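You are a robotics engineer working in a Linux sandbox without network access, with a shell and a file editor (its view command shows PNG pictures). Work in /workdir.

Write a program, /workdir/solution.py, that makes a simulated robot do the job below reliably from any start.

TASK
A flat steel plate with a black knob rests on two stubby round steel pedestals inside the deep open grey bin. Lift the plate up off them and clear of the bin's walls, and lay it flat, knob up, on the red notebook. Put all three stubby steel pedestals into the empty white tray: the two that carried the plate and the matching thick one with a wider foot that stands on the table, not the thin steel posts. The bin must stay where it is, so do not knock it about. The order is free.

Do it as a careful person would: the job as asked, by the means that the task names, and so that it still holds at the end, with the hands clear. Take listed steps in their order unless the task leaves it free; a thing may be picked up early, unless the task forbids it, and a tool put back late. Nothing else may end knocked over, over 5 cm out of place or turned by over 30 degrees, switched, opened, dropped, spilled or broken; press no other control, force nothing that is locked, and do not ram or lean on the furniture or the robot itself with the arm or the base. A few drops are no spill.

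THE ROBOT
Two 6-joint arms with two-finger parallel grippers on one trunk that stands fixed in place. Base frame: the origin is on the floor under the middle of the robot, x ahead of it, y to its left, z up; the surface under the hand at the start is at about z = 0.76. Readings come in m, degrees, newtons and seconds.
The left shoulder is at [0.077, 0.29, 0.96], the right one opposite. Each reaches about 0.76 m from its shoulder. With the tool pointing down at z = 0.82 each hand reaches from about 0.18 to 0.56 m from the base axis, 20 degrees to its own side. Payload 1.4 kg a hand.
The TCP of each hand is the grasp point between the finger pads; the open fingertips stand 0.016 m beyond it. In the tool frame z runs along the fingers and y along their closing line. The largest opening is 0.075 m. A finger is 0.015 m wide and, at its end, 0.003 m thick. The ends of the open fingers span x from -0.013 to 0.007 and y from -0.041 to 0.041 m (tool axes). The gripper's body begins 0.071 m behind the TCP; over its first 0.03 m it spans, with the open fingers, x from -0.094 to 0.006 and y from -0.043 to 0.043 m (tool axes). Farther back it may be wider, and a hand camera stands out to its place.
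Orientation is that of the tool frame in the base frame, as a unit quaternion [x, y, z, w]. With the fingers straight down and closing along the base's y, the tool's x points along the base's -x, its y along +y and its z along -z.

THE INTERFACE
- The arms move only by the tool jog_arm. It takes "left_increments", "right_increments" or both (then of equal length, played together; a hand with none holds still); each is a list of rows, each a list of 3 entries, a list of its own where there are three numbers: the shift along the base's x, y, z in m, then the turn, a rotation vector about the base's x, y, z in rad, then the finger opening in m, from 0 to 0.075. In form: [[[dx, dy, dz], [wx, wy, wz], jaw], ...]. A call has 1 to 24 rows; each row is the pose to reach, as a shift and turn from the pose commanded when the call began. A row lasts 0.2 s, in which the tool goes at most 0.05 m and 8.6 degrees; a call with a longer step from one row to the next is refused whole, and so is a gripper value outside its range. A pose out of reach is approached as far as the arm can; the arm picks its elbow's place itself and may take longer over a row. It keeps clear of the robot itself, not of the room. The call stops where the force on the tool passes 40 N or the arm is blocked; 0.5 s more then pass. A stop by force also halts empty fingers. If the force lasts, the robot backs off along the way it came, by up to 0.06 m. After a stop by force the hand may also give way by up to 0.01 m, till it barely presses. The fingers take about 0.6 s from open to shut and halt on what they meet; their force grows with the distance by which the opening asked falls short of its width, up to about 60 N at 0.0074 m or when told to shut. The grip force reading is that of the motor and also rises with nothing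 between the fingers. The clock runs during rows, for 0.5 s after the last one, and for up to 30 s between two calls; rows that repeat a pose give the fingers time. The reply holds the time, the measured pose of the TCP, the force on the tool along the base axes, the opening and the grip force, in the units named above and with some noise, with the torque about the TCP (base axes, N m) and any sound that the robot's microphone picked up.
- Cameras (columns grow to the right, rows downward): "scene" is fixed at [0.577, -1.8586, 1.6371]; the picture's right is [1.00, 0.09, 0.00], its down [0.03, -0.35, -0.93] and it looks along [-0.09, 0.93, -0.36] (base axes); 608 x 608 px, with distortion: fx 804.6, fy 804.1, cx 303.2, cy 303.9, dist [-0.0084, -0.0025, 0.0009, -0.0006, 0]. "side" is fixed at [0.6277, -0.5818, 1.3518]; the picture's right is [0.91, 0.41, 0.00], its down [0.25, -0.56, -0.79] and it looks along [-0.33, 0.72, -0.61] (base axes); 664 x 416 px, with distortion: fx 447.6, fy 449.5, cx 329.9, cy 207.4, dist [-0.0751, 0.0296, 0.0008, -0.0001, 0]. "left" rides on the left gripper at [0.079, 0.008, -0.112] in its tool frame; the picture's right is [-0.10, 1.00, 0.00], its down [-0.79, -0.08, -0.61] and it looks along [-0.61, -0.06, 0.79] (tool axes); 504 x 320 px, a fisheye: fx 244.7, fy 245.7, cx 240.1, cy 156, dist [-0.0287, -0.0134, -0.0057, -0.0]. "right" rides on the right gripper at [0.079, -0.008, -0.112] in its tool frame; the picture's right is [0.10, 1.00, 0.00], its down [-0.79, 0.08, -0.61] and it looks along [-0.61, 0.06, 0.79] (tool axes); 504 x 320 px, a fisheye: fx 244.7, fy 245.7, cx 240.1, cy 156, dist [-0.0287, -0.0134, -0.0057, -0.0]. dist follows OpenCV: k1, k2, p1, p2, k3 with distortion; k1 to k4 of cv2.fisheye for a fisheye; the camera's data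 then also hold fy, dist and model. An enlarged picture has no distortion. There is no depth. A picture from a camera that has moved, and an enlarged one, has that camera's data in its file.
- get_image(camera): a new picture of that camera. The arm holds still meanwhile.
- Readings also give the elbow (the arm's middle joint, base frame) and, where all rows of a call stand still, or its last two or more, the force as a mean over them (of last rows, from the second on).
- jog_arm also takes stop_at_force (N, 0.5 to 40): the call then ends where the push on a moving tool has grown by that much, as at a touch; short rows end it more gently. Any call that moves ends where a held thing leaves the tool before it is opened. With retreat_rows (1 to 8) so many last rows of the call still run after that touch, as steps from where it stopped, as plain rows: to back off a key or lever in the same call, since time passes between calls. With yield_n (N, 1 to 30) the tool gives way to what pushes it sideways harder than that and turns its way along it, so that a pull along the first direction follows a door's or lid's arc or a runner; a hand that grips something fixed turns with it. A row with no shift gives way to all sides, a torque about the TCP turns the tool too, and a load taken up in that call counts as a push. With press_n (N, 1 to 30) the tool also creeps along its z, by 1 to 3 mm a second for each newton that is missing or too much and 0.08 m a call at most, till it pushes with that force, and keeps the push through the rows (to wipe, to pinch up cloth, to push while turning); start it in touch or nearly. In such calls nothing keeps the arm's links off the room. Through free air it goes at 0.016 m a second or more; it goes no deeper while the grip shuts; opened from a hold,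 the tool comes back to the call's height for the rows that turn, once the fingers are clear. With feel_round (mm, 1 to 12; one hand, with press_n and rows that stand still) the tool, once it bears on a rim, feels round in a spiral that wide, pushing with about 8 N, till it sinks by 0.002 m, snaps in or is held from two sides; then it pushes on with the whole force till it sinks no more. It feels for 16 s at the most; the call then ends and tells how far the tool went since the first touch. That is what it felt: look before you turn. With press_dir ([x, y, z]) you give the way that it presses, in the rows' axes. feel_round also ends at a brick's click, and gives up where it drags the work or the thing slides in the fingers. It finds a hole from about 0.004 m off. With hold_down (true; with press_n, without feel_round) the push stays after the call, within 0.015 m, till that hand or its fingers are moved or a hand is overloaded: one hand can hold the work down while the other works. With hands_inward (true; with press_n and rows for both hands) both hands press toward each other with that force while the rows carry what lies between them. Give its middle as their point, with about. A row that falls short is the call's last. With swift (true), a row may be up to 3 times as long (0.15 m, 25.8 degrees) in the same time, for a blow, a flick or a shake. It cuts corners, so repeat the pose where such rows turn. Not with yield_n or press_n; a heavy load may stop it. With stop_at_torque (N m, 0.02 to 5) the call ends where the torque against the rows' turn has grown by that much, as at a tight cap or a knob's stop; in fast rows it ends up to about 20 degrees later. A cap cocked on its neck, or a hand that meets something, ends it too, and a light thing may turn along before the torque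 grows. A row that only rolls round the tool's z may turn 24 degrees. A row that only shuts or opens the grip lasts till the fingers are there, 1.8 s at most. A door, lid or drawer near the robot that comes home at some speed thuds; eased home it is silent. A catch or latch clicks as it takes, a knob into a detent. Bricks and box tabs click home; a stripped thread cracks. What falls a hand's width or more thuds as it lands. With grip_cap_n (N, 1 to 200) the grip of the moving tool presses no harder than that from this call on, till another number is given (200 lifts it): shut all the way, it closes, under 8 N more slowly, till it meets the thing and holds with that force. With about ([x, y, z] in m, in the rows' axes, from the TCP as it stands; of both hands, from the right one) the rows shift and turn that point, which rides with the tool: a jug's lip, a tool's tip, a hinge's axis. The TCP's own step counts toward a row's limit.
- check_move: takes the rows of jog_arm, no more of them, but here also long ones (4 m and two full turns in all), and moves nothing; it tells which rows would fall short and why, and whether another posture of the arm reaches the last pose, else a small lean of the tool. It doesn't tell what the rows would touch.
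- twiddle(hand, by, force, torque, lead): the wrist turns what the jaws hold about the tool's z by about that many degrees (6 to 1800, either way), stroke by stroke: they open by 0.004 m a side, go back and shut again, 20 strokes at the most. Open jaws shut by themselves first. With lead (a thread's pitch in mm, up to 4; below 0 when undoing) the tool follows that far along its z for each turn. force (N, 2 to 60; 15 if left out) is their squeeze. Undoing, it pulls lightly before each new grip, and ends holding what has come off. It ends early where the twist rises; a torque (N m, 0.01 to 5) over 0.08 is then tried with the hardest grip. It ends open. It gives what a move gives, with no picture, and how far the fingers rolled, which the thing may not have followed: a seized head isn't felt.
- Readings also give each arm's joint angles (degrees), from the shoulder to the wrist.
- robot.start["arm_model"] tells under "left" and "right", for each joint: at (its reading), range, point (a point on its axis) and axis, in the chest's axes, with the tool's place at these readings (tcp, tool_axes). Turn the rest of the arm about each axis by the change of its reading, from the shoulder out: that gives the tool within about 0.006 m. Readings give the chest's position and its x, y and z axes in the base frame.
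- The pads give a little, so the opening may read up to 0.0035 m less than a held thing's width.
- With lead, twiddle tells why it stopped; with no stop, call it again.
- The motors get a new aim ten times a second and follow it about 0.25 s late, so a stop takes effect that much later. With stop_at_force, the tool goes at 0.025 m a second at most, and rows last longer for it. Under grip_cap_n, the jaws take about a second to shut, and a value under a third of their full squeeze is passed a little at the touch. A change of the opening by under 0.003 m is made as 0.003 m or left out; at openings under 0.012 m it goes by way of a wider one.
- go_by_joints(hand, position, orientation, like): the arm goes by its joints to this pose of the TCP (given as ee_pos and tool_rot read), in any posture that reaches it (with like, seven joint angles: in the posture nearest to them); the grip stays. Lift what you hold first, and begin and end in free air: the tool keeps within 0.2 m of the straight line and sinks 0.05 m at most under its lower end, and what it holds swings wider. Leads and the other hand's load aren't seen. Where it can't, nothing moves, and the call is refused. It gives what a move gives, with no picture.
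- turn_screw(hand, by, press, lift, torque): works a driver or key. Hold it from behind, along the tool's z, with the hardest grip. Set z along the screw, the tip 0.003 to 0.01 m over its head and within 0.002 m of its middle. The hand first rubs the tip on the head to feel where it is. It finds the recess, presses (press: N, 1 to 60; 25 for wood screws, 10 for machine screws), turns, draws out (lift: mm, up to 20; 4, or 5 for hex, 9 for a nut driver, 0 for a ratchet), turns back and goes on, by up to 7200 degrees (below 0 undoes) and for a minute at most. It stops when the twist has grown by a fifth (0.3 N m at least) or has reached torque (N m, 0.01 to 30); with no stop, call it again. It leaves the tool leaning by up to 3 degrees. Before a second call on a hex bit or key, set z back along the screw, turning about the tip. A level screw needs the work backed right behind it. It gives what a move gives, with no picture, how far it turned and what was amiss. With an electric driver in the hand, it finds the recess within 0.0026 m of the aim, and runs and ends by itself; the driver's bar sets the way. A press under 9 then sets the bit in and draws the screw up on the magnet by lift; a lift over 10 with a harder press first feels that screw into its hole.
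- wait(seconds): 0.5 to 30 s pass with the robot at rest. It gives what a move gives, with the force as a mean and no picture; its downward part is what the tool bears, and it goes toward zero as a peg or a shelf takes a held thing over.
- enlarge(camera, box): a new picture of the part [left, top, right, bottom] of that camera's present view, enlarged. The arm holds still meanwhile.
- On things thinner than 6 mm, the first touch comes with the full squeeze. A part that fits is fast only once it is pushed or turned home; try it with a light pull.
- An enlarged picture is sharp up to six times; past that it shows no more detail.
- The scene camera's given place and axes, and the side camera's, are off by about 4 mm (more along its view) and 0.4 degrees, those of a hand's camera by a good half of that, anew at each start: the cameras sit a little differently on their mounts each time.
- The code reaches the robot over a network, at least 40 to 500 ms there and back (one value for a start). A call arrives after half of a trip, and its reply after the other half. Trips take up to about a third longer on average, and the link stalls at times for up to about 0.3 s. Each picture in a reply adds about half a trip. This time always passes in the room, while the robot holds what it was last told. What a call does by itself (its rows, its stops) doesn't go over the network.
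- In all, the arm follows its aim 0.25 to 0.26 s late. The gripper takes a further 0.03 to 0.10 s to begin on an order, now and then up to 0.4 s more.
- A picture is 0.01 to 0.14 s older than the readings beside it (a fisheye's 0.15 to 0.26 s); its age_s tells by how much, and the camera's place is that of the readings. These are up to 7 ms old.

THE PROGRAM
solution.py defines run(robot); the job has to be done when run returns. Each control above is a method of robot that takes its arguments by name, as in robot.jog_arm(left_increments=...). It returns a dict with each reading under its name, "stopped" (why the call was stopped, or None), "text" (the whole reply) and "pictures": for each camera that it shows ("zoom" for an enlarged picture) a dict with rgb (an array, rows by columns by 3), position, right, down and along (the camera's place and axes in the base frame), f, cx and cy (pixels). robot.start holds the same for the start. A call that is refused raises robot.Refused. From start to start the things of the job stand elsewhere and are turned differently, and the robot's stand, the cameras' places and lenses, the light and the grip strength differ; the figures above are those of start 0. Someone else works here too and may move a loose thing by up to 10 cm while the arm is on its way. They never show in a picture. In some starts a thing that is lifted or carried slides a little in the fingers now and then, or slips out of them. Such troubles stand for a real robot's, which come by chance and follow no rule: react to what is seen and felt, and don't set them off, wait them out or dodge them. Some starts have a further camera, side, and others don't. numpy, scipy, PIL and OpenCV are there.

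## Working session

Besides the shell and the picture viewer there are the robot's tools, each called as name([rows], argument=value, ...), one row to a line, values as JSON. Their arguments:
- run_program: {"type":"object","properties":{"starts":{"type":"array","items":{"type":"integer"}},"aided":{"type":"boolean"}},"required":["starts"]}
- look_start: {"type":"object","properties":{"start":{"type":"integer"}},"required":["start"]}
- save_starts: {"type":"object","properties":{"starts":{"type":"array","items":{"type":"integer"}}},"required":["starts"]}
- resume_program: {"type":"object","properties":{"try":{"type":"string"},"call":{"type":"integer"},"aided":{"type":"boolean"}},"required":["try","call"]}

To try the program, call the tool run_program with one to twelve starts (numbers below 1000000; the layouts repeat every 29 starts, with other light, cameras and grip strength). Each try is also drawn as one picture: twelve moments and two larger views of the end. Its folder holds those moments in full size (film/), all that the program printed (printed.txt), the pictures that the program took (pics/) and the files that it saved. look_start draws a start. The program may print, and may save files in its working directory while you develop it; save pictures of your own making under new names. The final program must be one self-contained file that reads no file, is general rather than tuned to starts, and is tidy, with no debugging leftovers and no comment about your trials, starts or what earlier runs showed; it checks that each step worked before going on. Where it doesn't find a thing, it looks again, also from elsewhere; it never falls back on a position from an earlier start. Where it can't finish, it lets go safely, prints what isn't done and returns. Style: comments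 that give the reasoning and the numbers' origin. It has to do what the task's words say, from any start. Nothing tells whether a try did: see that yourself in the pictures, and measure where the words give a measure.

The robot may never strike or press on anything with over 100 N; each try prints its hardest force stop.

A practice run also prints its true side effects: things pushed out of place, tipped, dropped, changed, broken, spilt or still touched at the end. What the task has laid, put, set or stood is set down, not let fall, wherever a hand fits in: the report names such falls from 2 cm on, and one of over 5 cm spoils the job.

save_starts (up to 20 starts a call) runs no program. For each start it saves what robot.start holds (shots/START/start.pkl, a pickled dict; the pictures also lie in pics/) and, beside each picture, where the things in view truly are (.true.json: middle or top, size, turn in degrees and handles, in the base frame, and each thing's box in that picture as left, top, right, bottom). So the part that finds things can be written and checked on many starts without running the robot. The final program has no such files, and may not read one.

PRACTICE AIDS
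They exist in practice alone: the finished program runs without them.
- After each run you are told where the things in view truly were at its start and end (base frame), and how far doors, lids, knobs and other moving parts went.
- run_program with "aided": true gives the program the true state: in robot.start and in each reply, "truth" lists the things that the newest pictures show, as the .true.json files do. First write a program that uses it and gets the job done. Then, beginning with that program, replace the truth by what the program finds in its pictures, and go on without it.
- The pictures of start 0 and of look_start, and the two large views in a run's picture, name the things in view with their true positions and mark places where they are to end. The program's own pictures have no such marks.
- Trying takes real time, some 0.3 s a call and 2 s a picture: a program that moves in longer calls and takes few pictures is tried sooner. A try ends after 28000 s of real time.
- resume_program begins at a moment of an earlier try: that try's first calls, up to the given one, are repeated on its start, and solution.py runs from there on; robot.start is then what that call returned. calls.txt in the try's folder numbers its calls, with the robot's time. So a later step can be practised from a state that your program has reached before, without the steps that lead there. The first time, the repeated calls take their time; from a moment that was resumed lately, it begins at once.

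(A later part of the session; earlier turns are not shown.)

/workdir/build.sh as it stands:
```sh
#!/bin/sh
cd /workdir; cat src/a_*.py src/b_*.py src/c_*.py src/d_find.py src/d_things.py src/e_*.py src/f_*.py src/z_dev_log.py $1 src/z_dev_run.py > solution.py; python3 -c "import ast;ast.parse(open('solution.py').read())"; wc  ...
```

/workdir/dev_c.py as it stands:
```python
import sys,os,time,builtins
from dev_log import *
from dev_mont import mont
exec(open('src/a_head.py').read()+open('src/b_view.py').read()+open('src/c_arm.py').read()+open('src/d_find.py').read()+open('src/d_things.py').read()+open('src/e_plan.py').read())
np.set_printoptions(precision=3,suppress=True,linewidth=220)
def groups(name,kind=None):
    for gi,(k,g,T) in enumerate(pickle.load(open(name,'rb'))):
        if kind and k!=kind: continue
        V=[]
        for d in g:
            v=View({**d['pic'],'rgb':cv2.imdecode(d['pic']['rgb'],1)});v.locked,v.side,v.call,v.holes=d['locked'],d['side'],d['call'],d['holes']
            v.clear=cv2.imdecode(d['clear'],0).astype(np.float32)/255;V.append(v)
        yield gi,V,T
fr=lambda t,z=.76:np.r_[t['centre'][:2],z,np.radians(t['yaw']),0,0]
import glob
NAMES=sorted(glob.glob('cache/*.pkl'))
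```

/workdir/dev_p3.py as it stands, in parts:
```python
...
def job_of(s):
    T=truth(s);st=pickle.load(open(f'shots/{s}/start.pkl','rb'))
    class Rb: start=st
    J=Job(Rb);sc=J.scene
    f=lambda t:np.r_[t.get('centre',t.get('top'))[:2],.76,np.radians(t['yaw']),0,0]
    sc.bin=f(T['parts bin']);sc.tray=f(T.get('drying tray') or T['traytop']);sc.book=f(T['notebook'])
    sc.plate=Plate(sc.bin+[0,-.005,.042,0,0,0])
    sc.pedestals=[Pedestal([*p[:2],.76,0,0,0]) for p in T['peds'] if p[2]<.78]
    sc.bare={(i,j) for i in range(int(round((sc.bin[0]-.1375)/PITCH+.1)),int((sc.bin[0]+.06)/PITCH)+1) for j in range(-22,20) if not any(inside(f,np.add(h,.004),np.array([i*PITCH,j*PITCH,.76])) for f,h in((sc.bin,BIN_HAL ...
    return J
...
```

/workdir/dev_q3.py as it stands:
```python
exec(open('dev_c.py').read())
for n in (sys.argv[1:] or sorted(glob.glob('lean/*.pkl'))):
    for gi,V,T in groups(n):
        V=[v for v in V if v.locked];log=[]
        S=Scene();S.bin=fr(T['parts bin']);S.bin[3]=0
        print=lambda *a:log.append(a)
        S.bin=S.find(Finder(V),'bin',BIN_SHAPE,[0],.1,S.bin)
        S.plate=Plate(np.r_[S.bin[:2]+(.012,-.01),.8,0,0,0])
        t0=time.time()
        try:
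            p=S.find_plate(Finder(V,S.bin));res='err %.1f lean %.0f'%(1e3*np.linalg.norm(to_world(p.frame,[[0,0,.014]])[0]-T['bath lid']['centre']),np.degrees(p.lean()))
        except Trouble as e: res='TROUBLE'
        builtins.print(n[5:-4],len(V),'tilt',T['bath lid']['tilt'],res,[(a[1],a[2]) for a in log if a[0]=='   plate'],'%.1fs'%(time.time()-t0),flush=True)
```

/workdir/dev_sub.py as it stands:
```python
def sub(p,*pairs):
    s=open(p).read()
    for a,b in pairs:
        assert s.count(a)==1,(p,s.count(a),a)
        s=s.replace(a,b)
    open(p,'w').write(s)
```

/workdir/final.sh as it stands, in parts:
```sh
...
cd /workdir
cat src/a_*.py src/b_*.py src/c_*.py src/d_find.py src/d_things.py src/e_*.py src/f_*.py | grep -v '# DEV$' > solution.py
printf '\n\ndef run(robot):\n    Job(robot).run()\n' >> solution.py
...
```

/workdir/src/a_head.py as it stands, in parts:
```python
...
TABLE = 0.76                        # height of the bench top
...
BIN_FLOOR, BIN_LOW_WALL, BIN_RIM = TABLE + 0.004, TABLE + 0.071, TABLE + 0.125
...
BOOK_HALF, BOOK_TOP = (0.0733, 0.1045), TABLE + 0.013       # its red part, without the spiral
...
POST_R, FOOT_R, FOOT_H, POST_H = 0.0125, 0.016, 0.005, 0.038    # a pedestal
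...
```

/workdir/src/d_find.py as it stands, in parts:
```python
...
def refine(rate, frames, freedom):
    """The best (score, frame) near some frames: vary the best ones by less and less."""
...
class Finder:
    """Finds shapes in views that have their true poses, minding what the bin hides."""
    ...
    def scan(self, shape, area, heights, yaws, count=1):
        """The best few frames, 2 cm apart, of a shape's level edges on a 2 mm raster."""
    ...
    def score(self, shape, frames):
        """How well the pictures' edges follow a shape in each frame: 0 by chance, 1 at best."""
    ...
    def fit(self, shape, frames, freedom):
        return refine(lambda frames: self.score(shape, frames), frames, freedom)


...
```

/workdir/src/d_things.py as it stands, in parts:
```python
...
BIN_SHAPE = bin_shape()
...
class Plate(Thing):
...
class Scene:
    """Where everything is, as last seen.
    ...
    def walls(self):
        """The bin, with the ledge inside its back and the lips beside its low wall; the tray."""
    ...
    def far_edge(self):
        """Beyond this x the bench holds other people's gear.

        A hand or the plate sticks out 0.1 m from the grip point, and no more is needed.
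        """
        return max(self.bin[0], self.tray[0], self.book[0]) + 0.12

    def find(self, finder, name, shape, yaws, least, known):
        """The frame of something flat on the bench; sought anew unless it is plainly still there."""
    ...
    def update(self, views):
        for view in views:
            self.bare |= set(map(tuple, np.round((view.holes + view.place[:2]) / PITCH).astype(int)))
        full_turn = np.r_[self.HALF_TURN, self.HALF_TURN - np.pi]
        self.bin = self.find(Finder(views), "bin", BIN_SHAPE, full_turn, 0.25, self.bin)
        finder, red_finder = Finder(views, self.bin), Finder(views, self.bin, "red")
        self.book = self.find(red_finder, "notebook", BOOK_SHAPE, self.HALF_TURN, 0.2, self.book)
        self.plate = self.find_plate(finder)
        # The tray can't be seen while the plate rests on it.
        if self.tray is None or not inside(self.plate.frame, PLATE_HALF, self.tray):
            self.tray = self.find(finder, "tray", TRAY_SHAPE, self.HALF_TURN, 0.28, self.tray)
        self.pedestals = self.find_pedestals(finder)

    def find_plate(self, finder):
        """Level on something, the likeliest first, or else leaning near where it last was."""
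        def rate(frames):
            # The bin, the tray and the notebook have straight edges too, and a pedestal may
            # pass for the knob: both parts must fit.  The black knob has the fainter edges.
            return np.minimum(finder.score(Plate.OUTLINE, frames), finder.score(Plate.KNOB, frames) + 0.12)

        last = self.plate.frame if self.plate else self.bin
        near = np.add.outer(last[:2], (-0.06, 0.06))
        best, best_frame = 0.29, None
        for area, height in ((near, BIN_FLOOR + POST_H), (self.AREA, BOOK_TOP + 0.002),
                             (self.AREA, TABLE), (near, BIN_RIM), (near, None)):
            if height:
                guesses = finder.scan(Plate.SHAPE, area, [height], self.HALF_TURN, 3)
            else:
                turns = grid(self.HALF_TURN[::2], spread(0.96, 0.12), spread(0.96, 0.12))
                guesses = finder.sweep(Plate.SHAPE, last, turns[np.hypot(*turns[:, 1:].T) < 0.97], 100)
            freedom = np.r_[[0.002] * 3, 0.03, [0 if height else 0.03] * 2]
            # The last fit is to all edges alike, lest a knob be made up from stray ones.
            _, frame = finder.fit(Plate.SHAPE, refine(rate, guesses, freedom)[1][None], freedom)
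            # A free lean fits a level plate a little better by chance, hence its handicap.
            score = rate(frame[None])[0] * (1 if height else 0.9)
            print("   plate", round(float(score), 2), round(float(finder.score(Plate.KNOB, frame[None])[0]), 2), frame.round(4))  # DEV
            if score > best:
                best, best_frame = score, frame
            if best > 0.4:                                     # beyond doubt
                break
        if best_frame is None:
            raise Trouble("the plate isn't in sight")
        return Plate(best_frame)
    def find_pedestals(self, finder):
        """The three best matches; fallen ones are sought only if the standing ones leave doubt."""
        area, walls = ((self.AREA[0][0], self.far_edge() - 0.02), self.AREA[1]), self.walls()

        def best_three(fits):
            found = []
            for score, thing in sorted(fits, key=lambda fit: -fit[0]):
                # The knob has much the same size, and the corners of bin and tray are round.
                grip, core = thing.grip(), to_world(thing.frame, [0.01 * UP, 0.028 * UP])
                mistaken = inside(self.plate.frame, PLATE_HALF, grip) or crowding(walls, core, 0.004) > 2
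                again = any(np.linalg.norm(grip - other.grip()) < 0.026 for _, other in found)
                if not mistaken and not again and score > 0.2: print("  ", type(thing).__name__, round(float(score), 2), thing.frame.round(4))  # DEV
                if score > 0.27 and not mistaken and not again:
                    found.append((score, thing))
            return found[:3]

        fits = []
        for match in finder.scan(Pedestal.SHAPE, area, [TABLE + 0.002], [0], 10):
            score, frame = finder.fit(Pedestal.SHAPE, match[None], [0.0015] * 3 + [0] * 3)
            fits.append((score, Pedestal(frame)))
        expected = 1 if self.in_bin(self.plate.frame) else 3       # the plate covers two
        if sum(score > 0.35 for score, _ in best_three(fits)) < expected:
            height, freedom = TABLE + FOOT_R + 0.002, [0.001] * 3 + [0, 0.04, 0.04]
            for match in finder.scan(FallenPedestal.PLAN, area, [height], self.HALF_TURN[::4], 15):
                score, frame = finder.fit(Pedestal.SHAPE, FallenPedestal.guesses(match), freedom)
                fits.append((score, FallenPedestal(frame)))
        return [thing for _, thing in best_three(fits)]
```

```bash
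cd /workdir && export OMP_NUM_THREADS=1 OPENBLAS_NUM_THREADS=1 && sed -i "s/S.bin\[3\]=0 if abs(wrap(S.bin\[3\],np.pi))<.5 else S.bin\[3\]-np.pi\/2\*np.round(S.bin\[3\]\/(np.pi\/2))/S.bin[3]=0/; s/S.plate=Plate(np.r_\[S.bin\[:2\],.8,0,0,0\])/S.plate=Plate(np.r_[S.bin[:2]+(.012,-.01),.8,0,0,0])/" dev_q3.py; L=($(ls lean/*.pkl)); (timeout 570 python3 dev_q3.py ${L[@]:0:12} > /tmp/c & timeout 570 python3 dev_q3.py ${L[@]:12} > /tmp/d; wait); cat /tmp/c /tmp/d
```

```text
008_start3_12 6 tilt 21 err 1.0 lean 21 [(0.26, 0.2), (0.18, 0.06), (0.17, 0.05), (0.17, 0.05), (0.49, 0.6)] 29.1s
008_start3_2 6 tilt 34 err 0.9 lean 35 [(0.13, 0.01), (0.15, 0.03), (0.23, 0.11), (0.15, 0.03), (0.48, 0.42)] 25.1s
008_start3_3 6 tilt 34 err 1.1 lean 36 [(0.23, 0.11), (0.13, 0.01), (0.21, 0.09), (0.15, 0.03), (0.47, 0.48)] 25.8s
009_start8_2 6 tilt 34 err 2.2 lean 36 [(0.15, 0.03), (0.15, 0.03), (0.1, -0.02), (0.16, 0.04), (0.4, 0.37)] 26.2s
009_start8_3 6 tilt 34 err 1.1 lean 36 [(0.17, 0.05), (0.14, 0.02), (0.14, 0.02), (0.17, 0.07), (0.46, 0.4)] 29.1s
013_start11_2 11 tilt 34 err 1.6 lean 35 [(0.15, 0.03), (0.15, 0.03), (0.13, 0.01), (0.17, 0.05), (0.43, 0.5)] 31.4s
013_start15_2 11 tilt 21 err 1.8 lean 21 [(0.2, 0.08), (0.22, 0.1), (0.17, 0.05), (0.16, 0.04), (0.37, 0.29)] 29.3s
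013_start15_3 11 tilt 21 err 0.6 lean 20 [(0.22, 0.1), (0.21, 0.23), (0.21, 0.09), (0.12, -0.0), (0.36, 0.32)] 30.4s
013_start15_4 11 tilt 21 err 2.0 lean 21 [(0.21, 0.09), (0.25, 0.17), (0.17, 0.05), (0.14, 0.02), (0.37, 0.39)] 31.9s
013_start15_5 11 tilt 21 err 1.3 lean 20 [(0.19, 0.07), (0.2, 0.1), (0.21, 0.09), (0.17, 0.05), (0.36, 0.31)] 31.2s
013_start15_6 11 tilt 21 err 1.2 lean 20 [(0.2, 0.08), (0.24, 0.12), (0.25, 0.13), (0.18, 0.06), (0.35, 0.33)] 30.2s
014_start21_2 15 tilt 118 TROUBLE [(0.15, 0.05), (0.15, 0.03), (0.13, 0.01), (0.15, 0.03), (0.14, 0.04)] 33.2s
014_start21_4 15 tilt 122 TROUBLE [(0.15, 0.06), (0.21, 0.09), (0.14, 0.02), (0.11, -0.01), (0.18, 0.08)] 31.6s
021_start21_2 15 tilt 34 err 1.6 lean 34 [(0.09, -0.03), (0.21, 0.26), (0.13, 0.01), (0.17, 0.05), (0.38, 0.32)] 29.4s
021_start21_3 15 tilt 34 err 1.6 lean 35 [(0.19, 0.07), (0.24, 0.12), (0.23, 0.11), (0.17, 0.05), (0.35, 0.27)] 29.1s
022_start102_1 15 tilt -1 err 964.1 lean 34 [(0.19, 0.07), (0.19, 0.07), (0.15, 0.03), (0.14, 0.02), (0.32, 0.24)] 33.6s
022_start102_2 15 tilt -1 err 964.9 lean 36 [(0.15, 0.03), (0.18, 0.06), (0.14, 0.02), (0.13, 0.01), (0.33, 0.25)] 33.5s
022_start102_3 15 tilt -1 err 964.0 lean 34 [(0.18, 0.06), (0.21, 0.09), (0.23, 0.11), (0.14, 0.02), (0.34, 0.26)] 32.5s
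022_start109_1 15 tilt -1 err 991.4 lean 35 [(0.15, 0.03), (0.18, 0.06), (0.14, 0.02), (0.18, 0.06), (0.35, 0.27)] 32.8s
022_start109_2 15 tilt -1 err 991.7 lean 36 [(0.14, 0.02), (0.14, 0.02), (0.15, 0.03), (0.15, 0.03), (0.3, 0.22)] 38.1s
022_start109_3 15 tilt -1 err 991.4 lean 34 [(0.17, 0.05), (0.13, 0.01), (0.17, 0.05), (0.16, 0.04), (0.37, 0.29)] 35.5s
022_start109_4 15 tilt -1 err 990.8 lean 36 [(0.1, -0.02), (0.16, 0.04), (0.15, 0.03), (0.14, 0.02), (0.32, 0.23)] 36.9s
022_start109_5 15 tilt -1 err 991.5 lean 34 [(0.16, 0.09), (0.16, 0.04), (0.19, 0.07), (0.14, 0.02), (0.36, 0.28)] 32.7s
```

```bash
cd /workdir && export OMP_NUM_THREADS=1 OPENBLAS_NUM_THREADS=1 && cat > dev_q11.py <<'E'
exec(open('dev_c.py').read())
for a in sys.argv[1:]:
    n,g0=a.split(':')
    for gi,V,T in groups('cache/'+n+'.pkl','survey'):
        if gi!=int(g0): continue
        t=T.get('bath lid');V=[v for v in V if v.locked];print=lambda *a:None
        S=Scene();b=fr(T['parts bin']);b[3]=0;S.bin=S.find(Finder(V),'bin',BIN_SHAPE,[0],.1,b);F=Finder(V,S.bin)
        def rate(fs): return np.minimum(F.score(Plate.OUTLINE,fs),F.score(Plate.KNOB,fs)+.12)
        near=np.add.outer(t['centre'][:2],(-.06,.06));builtins.print(a,t['centre'],'bin',S.bin[:2],'tray',T['drying tray']['centre'],'book',T['notebook']['centre'])
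        for area,h in((near,BIN_FLOOR+POST_H),(S.AREA,BOOK_TOP+.002),(S.AREA,TABLE),(near,BIN_RIM)):
            g=F.scan(Plate.SHAPE,area,[h],S.HALF_TURN,3);fre=np.r_[[.002]*3,.03,0,0]
            f=F.fit(Plate.SHAPE,refine(rate,g,fre)[1][None],fre)[1];f0=F.fit(Plate.SHAPE,g,fre)[1]
            builtins.print('  ',*['%s o%.2f k%.2f'%(f[:4],F.score(Plate.OUTLINE,f[None])[0],F.score(Plate.KNOB,f[None])[0]) for f in (f,f0)])
E
python3 dev_q11.py 011_start5:2 011_start8:2 013_start11:4 > /tmp/a & python3 dev_q11.py 014_start23:12 021_start21:17 > /tmp/b; wait; cat /tmp/a /tmp/b
```

```text
011_start5:2 [0.562, 0.052, 0.792] bin [ 0.55  -0.151] tray [0.56, 0.05, 0.769] book [0.564, 0.248, 0.766]
   [0.547 0.078 0.8   1.702] o0.14 k0.15 [0.547 0.078 0.8   1.702] o0.15 k0.15
   [0.562 0.053 0.778 1.741] o0.54 k0.53 [0.562 0.052 0.778 1.743] o0.54 k0.53
   [ 0.675 -0.142  0.761  0.002] o0.36 k0.28 [ 0.675 -0.142  0.762 -0.001] o0.37 k0.29
   [ 0.564  0.021  0.885 -0.007] o0.15 k-0.01 [0.528 0.041 0.882 1.639] o0.10 k0.10
011_start8:2 [0.553, 0.019, 0.792] bin [ 0.55  -0.201] tray [0.56, 0.0, 0.769] book [0.569, 0.294, 0.766]
   [0.543 0.04  0.792 0.005] o0.26 k0.14 [0.54  0.041 0.796 0.02 ] o0.24 k0.11
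   [0.553 0.02  0.778 0.02 ] o0.56 k0.55 [0.553 0.02  0.778 0.02 ] o0.56 k0.55
   [ 0.552 -0.197  0.762 -0.   ] o0.30 k0.18 [0.553 0.02  0.766 0.001] o0.27 k0.35
   [ 0.562 -0.007  0.879  3.141] o0.17 k0.09 [ 0.561 -0.001  0.883  3.103] o0.21 k0.02
013_start11:4 [0.441, -0.406, 0.774] bin [ 0.5 -0.2] tray [0.51, 0.0, 0.769] book [0.504, 0.279, 0.766]
   [ 0.405 -0.445  0.795  0.004] o0.24 k0.03 [ 0.405 -0.445  0.795  0.004] o0.24 k0.03
   [ 0.489 -0.206  0.77   0.004] o0.28 k0.17 [ 0.491 -0.205  0.783  0.028] o0.30 k0.16
   [ 0.441 -0.405  0.761  1.582] o0.36 k0.57 [ 0.441 -0.405  0.761  1.582] o0.35 k0.57
   [ 0.398 -0.459  0.875  0.001] o0.17 k0.06 [ 0.422 -0.413  0.889  1.578] o0.23 k-0.00
014_start23:12 [0.474, 0.302, 0.787] bin [ 0.5  -0.15] tray [0.51, 0.05, 0.769] book [0.477, 0.306, 0.766]
   [0.454 0.268 0.795 0.048] o0.25 k0.06 [0.454 0.272 0.797 0.047] o0.27 k0.10
   [0.475 0.303 0.773 0.094] o0.45 k0.57 [0.475 0.303 0.773 0.093] o0.45 k0.57
   [0.516 0.052 0.766 1.573] o0.32 k0.22 [0.516 0.052 0.765 1.572] o0.32 k0.21
   [0.526 0.35  0.887 1.566] o0.14 k0.02 [0.526 0.35  0.887 1.567] o0.14 k0.02
021_start21:17 [0.443, 0.29, 0.787] bin [ 0.5   -0.101] tray [0.522, 0.092, 0.769] book [0.439, 0.293, 0.766]
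   [0.427 0.273 0.797 1.313] o0.19 k0.15 [0.423 0.267 0.803 1.304] o0.21 k0.07
   [0.442 0.291 0.775 1.309] o0.50 k0.50 [0.442 0.291 0.774 1.312] o0.50 k0.51
   [0.529 0.089 0.758 1.535] o0.39 k0.17 [0.529 0.089 0.758 1.535] o0.39 k0.16
   [0.389 0.351 0.884 3.123] o0.12 k0.08 [0.389 0.351 0.884 3.124] o0.12 k0.08
```

```bash
cd /workdir && export OMP_NUM_THREADS=1 OPENBLAS_NUM_THREADS=1 && python3 - <<'E'
from dev_sub import sub
sub('src/d_things.py',
('''        return max(self.bin[0], self.tray[0], self.book[0]) + 0.12
''','''        return max(frame[0] for frame in (self.bin, self.tray, self.book) if frame is not None) + 0.12

    def area(self, radius):
        """Where the middle of a loose thing of that size may be."""
        return (self.AREA[0][0], self.far_edge() - radius), self.AREA[1]
'''),
('''        near = np.add.outer(last[:2], (-0.06, 0.06))
        best, best_frame = 0.29, None
        for area, height in ((near, BIN_FLOOR + POST_H), (self.AREA, BOOK_TOP + 0.002),
                             (self.AREA, TABLE), (near, BIN_RIM), (near, None)):
''','''        near, anywhere = np.add.outer(last[:2], (-0.06, 0.06)), self.area(0.05)
        best, best_frame = 0.29, None
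        for area, height in ((near, BIN_FLOOR + POST_H), (anywhere, BOOK_TOP + 0.002),
                             (anywhere, TABLE), (near, BIN_RIM), (near, None)):
'''),
('''score = rate(frame[None])[0] * (1 if height else 0.9)''','''score = rate(frame[None])[0] * (1 if height else 0.95)'''),
('''        area, walls = ((self.AREA[0][0], self.far_edge() - 0.02), self.AREA[1]), self.walls()
''','''        area, walls = self.area(0.02), self.walls()
'''),
('''            return np.minimum(finder.score(Plate.OUTLINE, frames), finder.score(Plate.KNOB, frames) + 0.12)
''','''            outline, knob = finder.score(Plate.OUTLINE, frames), finder.score(Plate.KNOB, frames)
            return np.minimum(outline, knob + 0.12)
'''))
E
sed -n '/def find_plate/,/return Plate/p' src/d_things.py; cat src/e_plan.py
```

```text
    def find_plate(self, finder):
        """Level on something, the likeliest first, or else leaning near where it last was."""
        def rate(frames):
            # The bin, the tray and the notebook have straight edges too, and a pedestal may
            # pass for the knob: both parts must fit.  The black knob has the fainter edges.
            outline, knob = finder.score(Plate.OUTLINE, frames), finder.score(Plate.KNOB, frames)
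            return np.minimum(outline, knob + 0.12)

        last = self.plate.frame if self.plate else self.bin
        near, anywhere = np.add.outer(last[:2], (-0.06, 0.06)), self.area(0.05)
        best, best_frame = 0.29, None
        for area, height in ((near, BIN_FLOOR + POST_H), (anywhere, BOOK_TOP + 0.002),
                             (anywhere, TABLE), (near, BIN_RIM), (near, None)):
            if height:
                guesses = finder.scan(Plate.SHAPE, area, [height], self.HALF_TURN, 3)
            else:
                turns = grid(self.HALF_TURN[::2], spread(0.96, 0.12), spread(0.96, 0.12))
                guesses = finder.sweep(Plate.SHAPE, last, turns[np.hypot(*turns[:, 1:].T) < 0.97], 100)
            freedom = np.r_[[0.002] * 3, 0.03, [0 if height else 0.03] * 2]
            # The last fit is to all edges alike, lest a knob be made up from stray ones.
            _, frame = finder.fit(Plate.SHAPE, refine(rate, guesses, freedom)[1][None], freedom)
            # A free lean fits a level plate a little better by chance, hence its handicap.
            score = rate(frame[None])[0] * (1 if height else 0.95)
            print("   plate", round(float(score), 2), round(float(finder.score(Plate.KNOB, frame[None])[0]), 2), frame.round(4))  # DEV
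            if score > best:
                best, best_frame = score, frame
            if best > 0.4:                                     # beyond doubt
                break
        if best_frame is None:
            raise Trouble("the plate isn't in sight")
        return Plate(best_frame)


# ------------------------------------------------------------------------- planning
def block(frame, middle, half, top, rounding=0.0, bottom=0.0):
    """An upright obstacle, whose plan is a rectangle in that frame, grown by the rounding."""
    return (*(frame[:2] + turn(UP, frame[3])[:2, :2] @ middle), frame[3], *half, rounding, top, bottom)


def wall_blocks(frame, half, thick, top, front):
    x, y = half
    return [block(frame, (-x, 0), (thick, y), top), block(frame, (x, 0), (thick, y), top),
            block(frame, (0, y), (x, thick), top), block(frame, (0, -y), (x, thick), front)]


def scene_blocks(scene, carried=None):
    """All that a hand must keep clear of, except the thing that it carries.

    Flat tops are entered 5 mm too low, since the finger ends work that close above them.
    """
    blocks = [block(ORIGIN, (0.5, 0), (1, 1), TABLE - 0.005),
              block(ORIGIN, (scene.far_edge() + 0.2, 0), (0.2, 1), TABLE + 0.2),     # a bottle's height
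              block(ORIGIN, (0, 0), (0.18, 0.5), 0.91),          # the beam that carries the arms
              block(scene.book, (0, 0), BOOK_HALF, BOOK_TOP - 0.005),
              *scene.walls()]
    for thing in scene.things():
        if thing is not carried:
            blocks += thing.blocks()
    return blocks


def crowding(blocks, points, radii=0.0):
    """Risk that a set of balls touches a block: 1 just before it, falling by e every 4 mm.

    That is about the error of a position here, from the pictures and friction together.
    """
    x, y, z = np.moveaxis(points, -1, 0).astype(np.float32)
    radii, total = np.float32(radii), 0
    for bx, by, yaw, half_x, half_y, rounding, top, bottom in np.array(blocks, np.float32):
        u = np.maximum(abs((x - bx) * np.cos(yaw) + (y - by) * np.sin(yaw)) - half_x, 0)
        v = np.maximum(abs((y - by) * np.cos(yaw) - (x - bx) * np.sin(yaw)) - half_y, 0)
        side, height = np.maximum(np.sqrt(u * u + v * v) - rounding, 0), z - z.clip(bottom, top)
        gap = (np.sqrt(side * side + height * height) - radii).min(-1)
        total = total + np.exp(-gap / 0.004) + 2 * (gap <= 0)
    return total


def higher_than(height, blocks):
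    """What is no higher than a load's underside is its support, not an obstacle."""
    return [b for b in blocks if b[6] > height + 0.002]


def strain(play):
    """Risk of a pose near the end of the reach, where a stretched arm follows badly."""
    return np.exp(np.minimum((0.002 - play) / 0.006, 5))


class Router:
    """Rates poses and finds ways for one hand, with or without a load, among blocks."""

    def __init__(self, arm, blocks, jaw, load=None):
        other_hand = block(ORIGIN, (arm.parking[0] - 0.04, -arm.parking[1]), (0, 0), 2.0, 0.13)
        self.arm, self.blocks, self.hand, self.load = arm, [*blocks, other_hand], hand_shape(jaw), load

    def hand_risk(self, poses):
        q, play = self.arm.solve(poses)
        total = strain(play)
        ok = total < 3                                         # the others need no closer look
        # Balls of 5 cm cover the two wrist motors and the lower forearm.
        grip, _, joints = self.arm.chain.forward(q[ok])
        forearm = np.linspace(joints[:, 3], joints[:, 2], 6, axis=1)[:, :3]
        links = np.concatenate([joints[:, 4:5], forearm], 1) + (poses[ok, :3] - grip)[:, None]
        points = np.concatenate([in_hand(poses[ok], self.hand[:, :3]), links], 1)
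        total[ok] += crowding(self.blocks, points, np.r_[self.hand[:, 3], [0.05] * 4])
        return total

    def load_risk(self, poses, resting=None):
        """What is no higher than the load's underside in its resting pose is its support."""
        if self.load is None:
            return np.zeros(len(poses))
        support = 0 if resting is None else in_hand(resting, self.load)[:, 2].min()
        return crowding(higher_than(support, self.blocks), in_hand(poses, self.load))

    def escape(self, pose):
        """Poses up from one into free air, a centimetre apart, and their risks.

        Each step may shift and turn a little, to stay between the walls and within the
        reach, which shrinks with height.  Only near the thing must the fingers go straight.
        """
        turns = [(0, 0, 0), *0.05 * np.eye(3), *-0.05 * np.eye(3)]
        shifts = [(0, 0), *circle(0.003, 8), *circle(0.007, 8)]
        moves = np.array([(*shift, 0.01, *angles) for angles in turns for shift in shifts])
        detour = 5 * np.hypot(moves[:, 0], moves[:, 1]) + abs(moves[:, 3:]) @ (0.3, 0.6, 0.7)
        touching = self.load_risk(pose[None], pose)            # a wall that it lies against
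        poses, risks = [pose], [0.0]
        while poses[-1][2] < FREE_AIR:
            straight = len(poses) < (3 if self.load is None else 2)
            choice = poses[-1] + (moves[:1] if straight else moves)
            hand, load = self.hand_risk(choice), self.load_risk(choice, pose)
            best = np.argmin(hand + load + detour[:len(choice)])
            poses.append(choice[best])
            risks.append(hand[best] + max(load[best] - touching[0], 0))
        return np.array(poses), np.maximum.accumulate(risks)

    def route(self, start, goal):
        """The risk of the best way, and its three legs: up, across and down."""
        (up, up_risk), (down, down_risk) = self.escape(start), self.escape(goal)
        best = (np.inf,)
        for height in np.arange(max(start[2], goal[2]) + 0.03, FREE_AIR + 0.1, 0.01)[:20]:
            i, j = (min(np.searchsorted(leg[:, 2], height), len(leg) - 1) for leg in (up, down))
            across = densify(np.array([up[i], down[j]]), 0.008, 0.06)
            # On the move the hand may sag by a centimetre; twice that is a little safer.
            level, sagged, low = ((self.hand_risk(way) + self.load_risk(way)).max()
                                  for way in (across, raised(across, -0.012), raised(across, -0.025)))
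            risk = max(up_risk[i], down_risk[j], level, sagged)
            cost = risk + 0.1 * min(low, 1) + 0.5 * height
            if cost < best[0]:
                best = (cost, risk, (up[:i + 1], across, down[j::-1]))
        return best[1:]


class Plan(NamedTuple):
    """What one arm does with one thing, between two poses.  The default stands for no plan."""

    cost: float = np.inf                # risk, awkwardness and dislike of the result together
    risk: float = np.inf
    arm: Arm = None
    thing: Thing = None
    pick: np.ndarray = None
    place: np.ndarray = None
    load: np.ndarray = None             # the thing's hull in tool axes


def cheapest(plans):
    return min(plans, key=lambda plan: plan.cost, default=Plan())


def plan_carry(arm, scene, thing, spots, dislike):
    """The best way for this arm to carry a thing to one of the spots (x, y, z of a support).

    `dislike(frame)` is the cost of leaving it in that frame.  The tilt changes from the pick
    to the place by as much as the thing leans, so that it comes down level.  All costs are on
    the scale of `crowding`: 0.1 is a mere preference, 1 is poor, and 3 out of the question.
    """
    tilts, headings = np.radians(np.arange(-24, 50, 4)), np.radians(np.arange(-120, 121, 5))
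    rest, hull = scene_blocks(scene, thing), thing.hull()
    empty = Router(arm, rest, JAW_OPEN)

    def hand_costs(poses):
        flat = poses.reshape(-1, 6)
        grip = flat[0, :3]
        # It must be possible to lift there as well: over the rim, if it is in the bin.
        lift = BIN_RIM + 0.02 - grip[2] - hull[:, 2].min() if scene.in_bin(grip) else 0.03
        risk = empty.hand_risk(flat) + 0.2 * np.tanh(strain(arm.solve(raised(flat, lift))[1]))
        outward = np.arctan2(*(grip - arm.chain.points[0])[1::-1])
        comfort = 0.2 * flat[:, 4] ** 2 + 0.02 * (flat[:, 3] - outward) ** 2 + 0.6 * abs(flat[:, 5])
        return (risk + comfort).reshape(poses.shape[:-1])

    # A roll of 36 degrees gets the hand to a pedestal that touches a wall.  It lowers one finger
    # and swings both ends towards that wall, which the grip point makes up for.
    picks = grid(*thing.grip()[:, None], headings, tilts, spread(0.63, 0.09))
    picks += sideways(picks, thing.SWAY)
    picks[:, 2] += 0.006 * abs(picks[:, 5])
    picks = picks.reshape(len(headings), len(tilts), -1, 6)
    axis, up = (vector @ tool_axes(picks) for vector in (thing.axis(), thing.up()))
    # The tilt at which it would hang level.  Outside these bounds the hand meets the plate.
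    slants = np.arctan2(-up[..., 0], -up[..., 2])
    # The closing line should be square to the thing's axis; the fingers put a little right.
    pick_costs = np.where((slants < -0.44) | (slants > 1.15), np.inf,
                          hand_costs(picks) + (axis[..., 1] / thing.SKEW) ** 2)
    best_roll = (*np.indices(pick_costs.shape[:2]), pick_costs.argmin(2))
    picks, slants, pick_costs = picks[best_roll], slants[best_roll], pick_costs[best_roll]
    if pick_costs.min() > 3:
        return Plan()
    # A plate that leans a lot may be brought down on one edge, to tip flat from there.
    miss = np.maximum(abs(tilts - slants[..., None]) - 0.036, 0)
    lean_costs = (miss / (thing.DROOP + 0.6 * thing.lean())) ** 2

    grips = spots - hull[:, 2].min() * UP
    places = np.array([grid(*grip[:, None], headings, tilts, [0]) for grip in grips])
    places = places.reshape(-1, *picks.shape)
    place_costs = np.array([hand_costs(poses) for poses in places])
    turns = np.r_[headings[0] - headings[:0:-1], headings - headings[0]]
    hulls = hull @ turn(UP, turns).swapaxes(1, 2)
    load_costs = np.array([crowding(higher_than(spot[2], rest), grip + hulls)
                           + [dislike(np.r_[spot, thing.frame[3] + angle, 0, 0]) for angle in turns]
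                           for spot, grip in zip(spots, grips)])
    index = np.arange(len(headings))
    load_costs = load_costs[:, index - index[:, None] + index[-1]]

    options = []
    for t, u in np.ndindex(len(tilts), len(tilts)):
        # Axes of the table: spot, heading at the pick, heading at the place.
        costs = ((pick_costs[:, t] + lean_costs[:, t, u])[:, None]
                 + place_costs[:, None, :, u] + load_costs)
        s, a, b = np.unravel_index(costs.argmin(), costs.shape)
        options.append((costs.min(), picks[a, t], slants[a, t], places[s, b, u], spots[s]))
    # Only the best few are worth the search for a way; more of them for an awkward load.
    options.sort(key=lambda option: option[0])
    best = Plan()
    for cost, pick, slant, place, spot in options[:6 + int(30 * thing.lean())]:
        if cost < min(best.cost, 3):
            load = hull @ tool_axes(np.r_[pick[:4], slant, 0])
            place = raised(place, spot[2] - in_hand(place, load)[:, 2].min())
            loaded = Router(arm, rest, 2 * POST_R, load)
            risk = max(loaded.route(pick, place)[0], *empty.hand_risk(np.array([pick, place])),
                       loaded.load_risk(place[None], place)[0])
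            if cost + risk < best.cost:
                best = Plan(cost + risk, risk, arm, thing, pick, place, load)
    return best


def plan_shift(arm, scene, pedestal):
    """The best way for this arm to move a pedestal 4 cm off the bin's walls with a fingertip."""
    # One that lies across the bin can be gripped only in the half next to the robot.
    way = (scene.bin[:3] - (0.04 * pedestal.axis()[0] ** 2, 0, 0) - pedestal.grip()) * (1, 1, 0)
    way /= np.linalg.norm(way)
    # Best, the tip comes down 14 mm behind it and pushes.  Else it comes down on top and rolls
    # it along: the farther behind the crest, the farther.
    rear = (pedestal.hull() @ way).min()
    behind = np.r_[pedestal.grip()[:2], BIN_FLOOR + 0.018] + (rear - 0.014) * way
    tips = np.r_[[behind], pedestal.crest() - np.outer([0.006, 0.003, 0], way)]
    table = grid(range(4), spread(2.1, 0.17), np.arange(-0.42, 0.85, 0.14), spread(0.63, 0.09))
    rank, starts = table[:, 0].astype(int), np.c_[np.zeros((len(table), 3)), table[:, 1:]]
    corners = in_hand(starts, grid([-0.01, 0.007], [-0.004, 0.004], [0.016]) - GRIP)
    lowness = np.exp(-corners[..., 2:] / 0.002)                # the lowest corners are the tip
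    starts[:, :3] = tips[rank] - (lowness * corners).sum(1) / lowness.sum(1)
    ends = starts + np.r_[0.04 * way, 0, 0, 0]
    router = Router(arm, scene_blocks(scene, pedestal), JAW_NARROW)
    costs = (router.hand_risk(starts) + router.hand_risk(ends) + np.array([0, 0.8, 1.1, 1.4])[rank]
             + (rank == 0) * crowding(pedestal.blocks(), in_hand(starts, router.hand[:, :3])))
    best = Plan()
    for k in costs.argsort()[:6]:
        risk = max(*router.hand_risk(np.array([starts[k], ends[k]])),
                   *(router.escape(pose)[1][-1] for pose in (starts[k], ends[k])))
        if costs[k] + risk < best.cost:
            best = Plan(costs[k] + risk, risk, arm, pedestal, starts[k], ends[k])
    return best
```

```bash
cd /workdir && ./build.sh
```

```text
1613 solution.py
```

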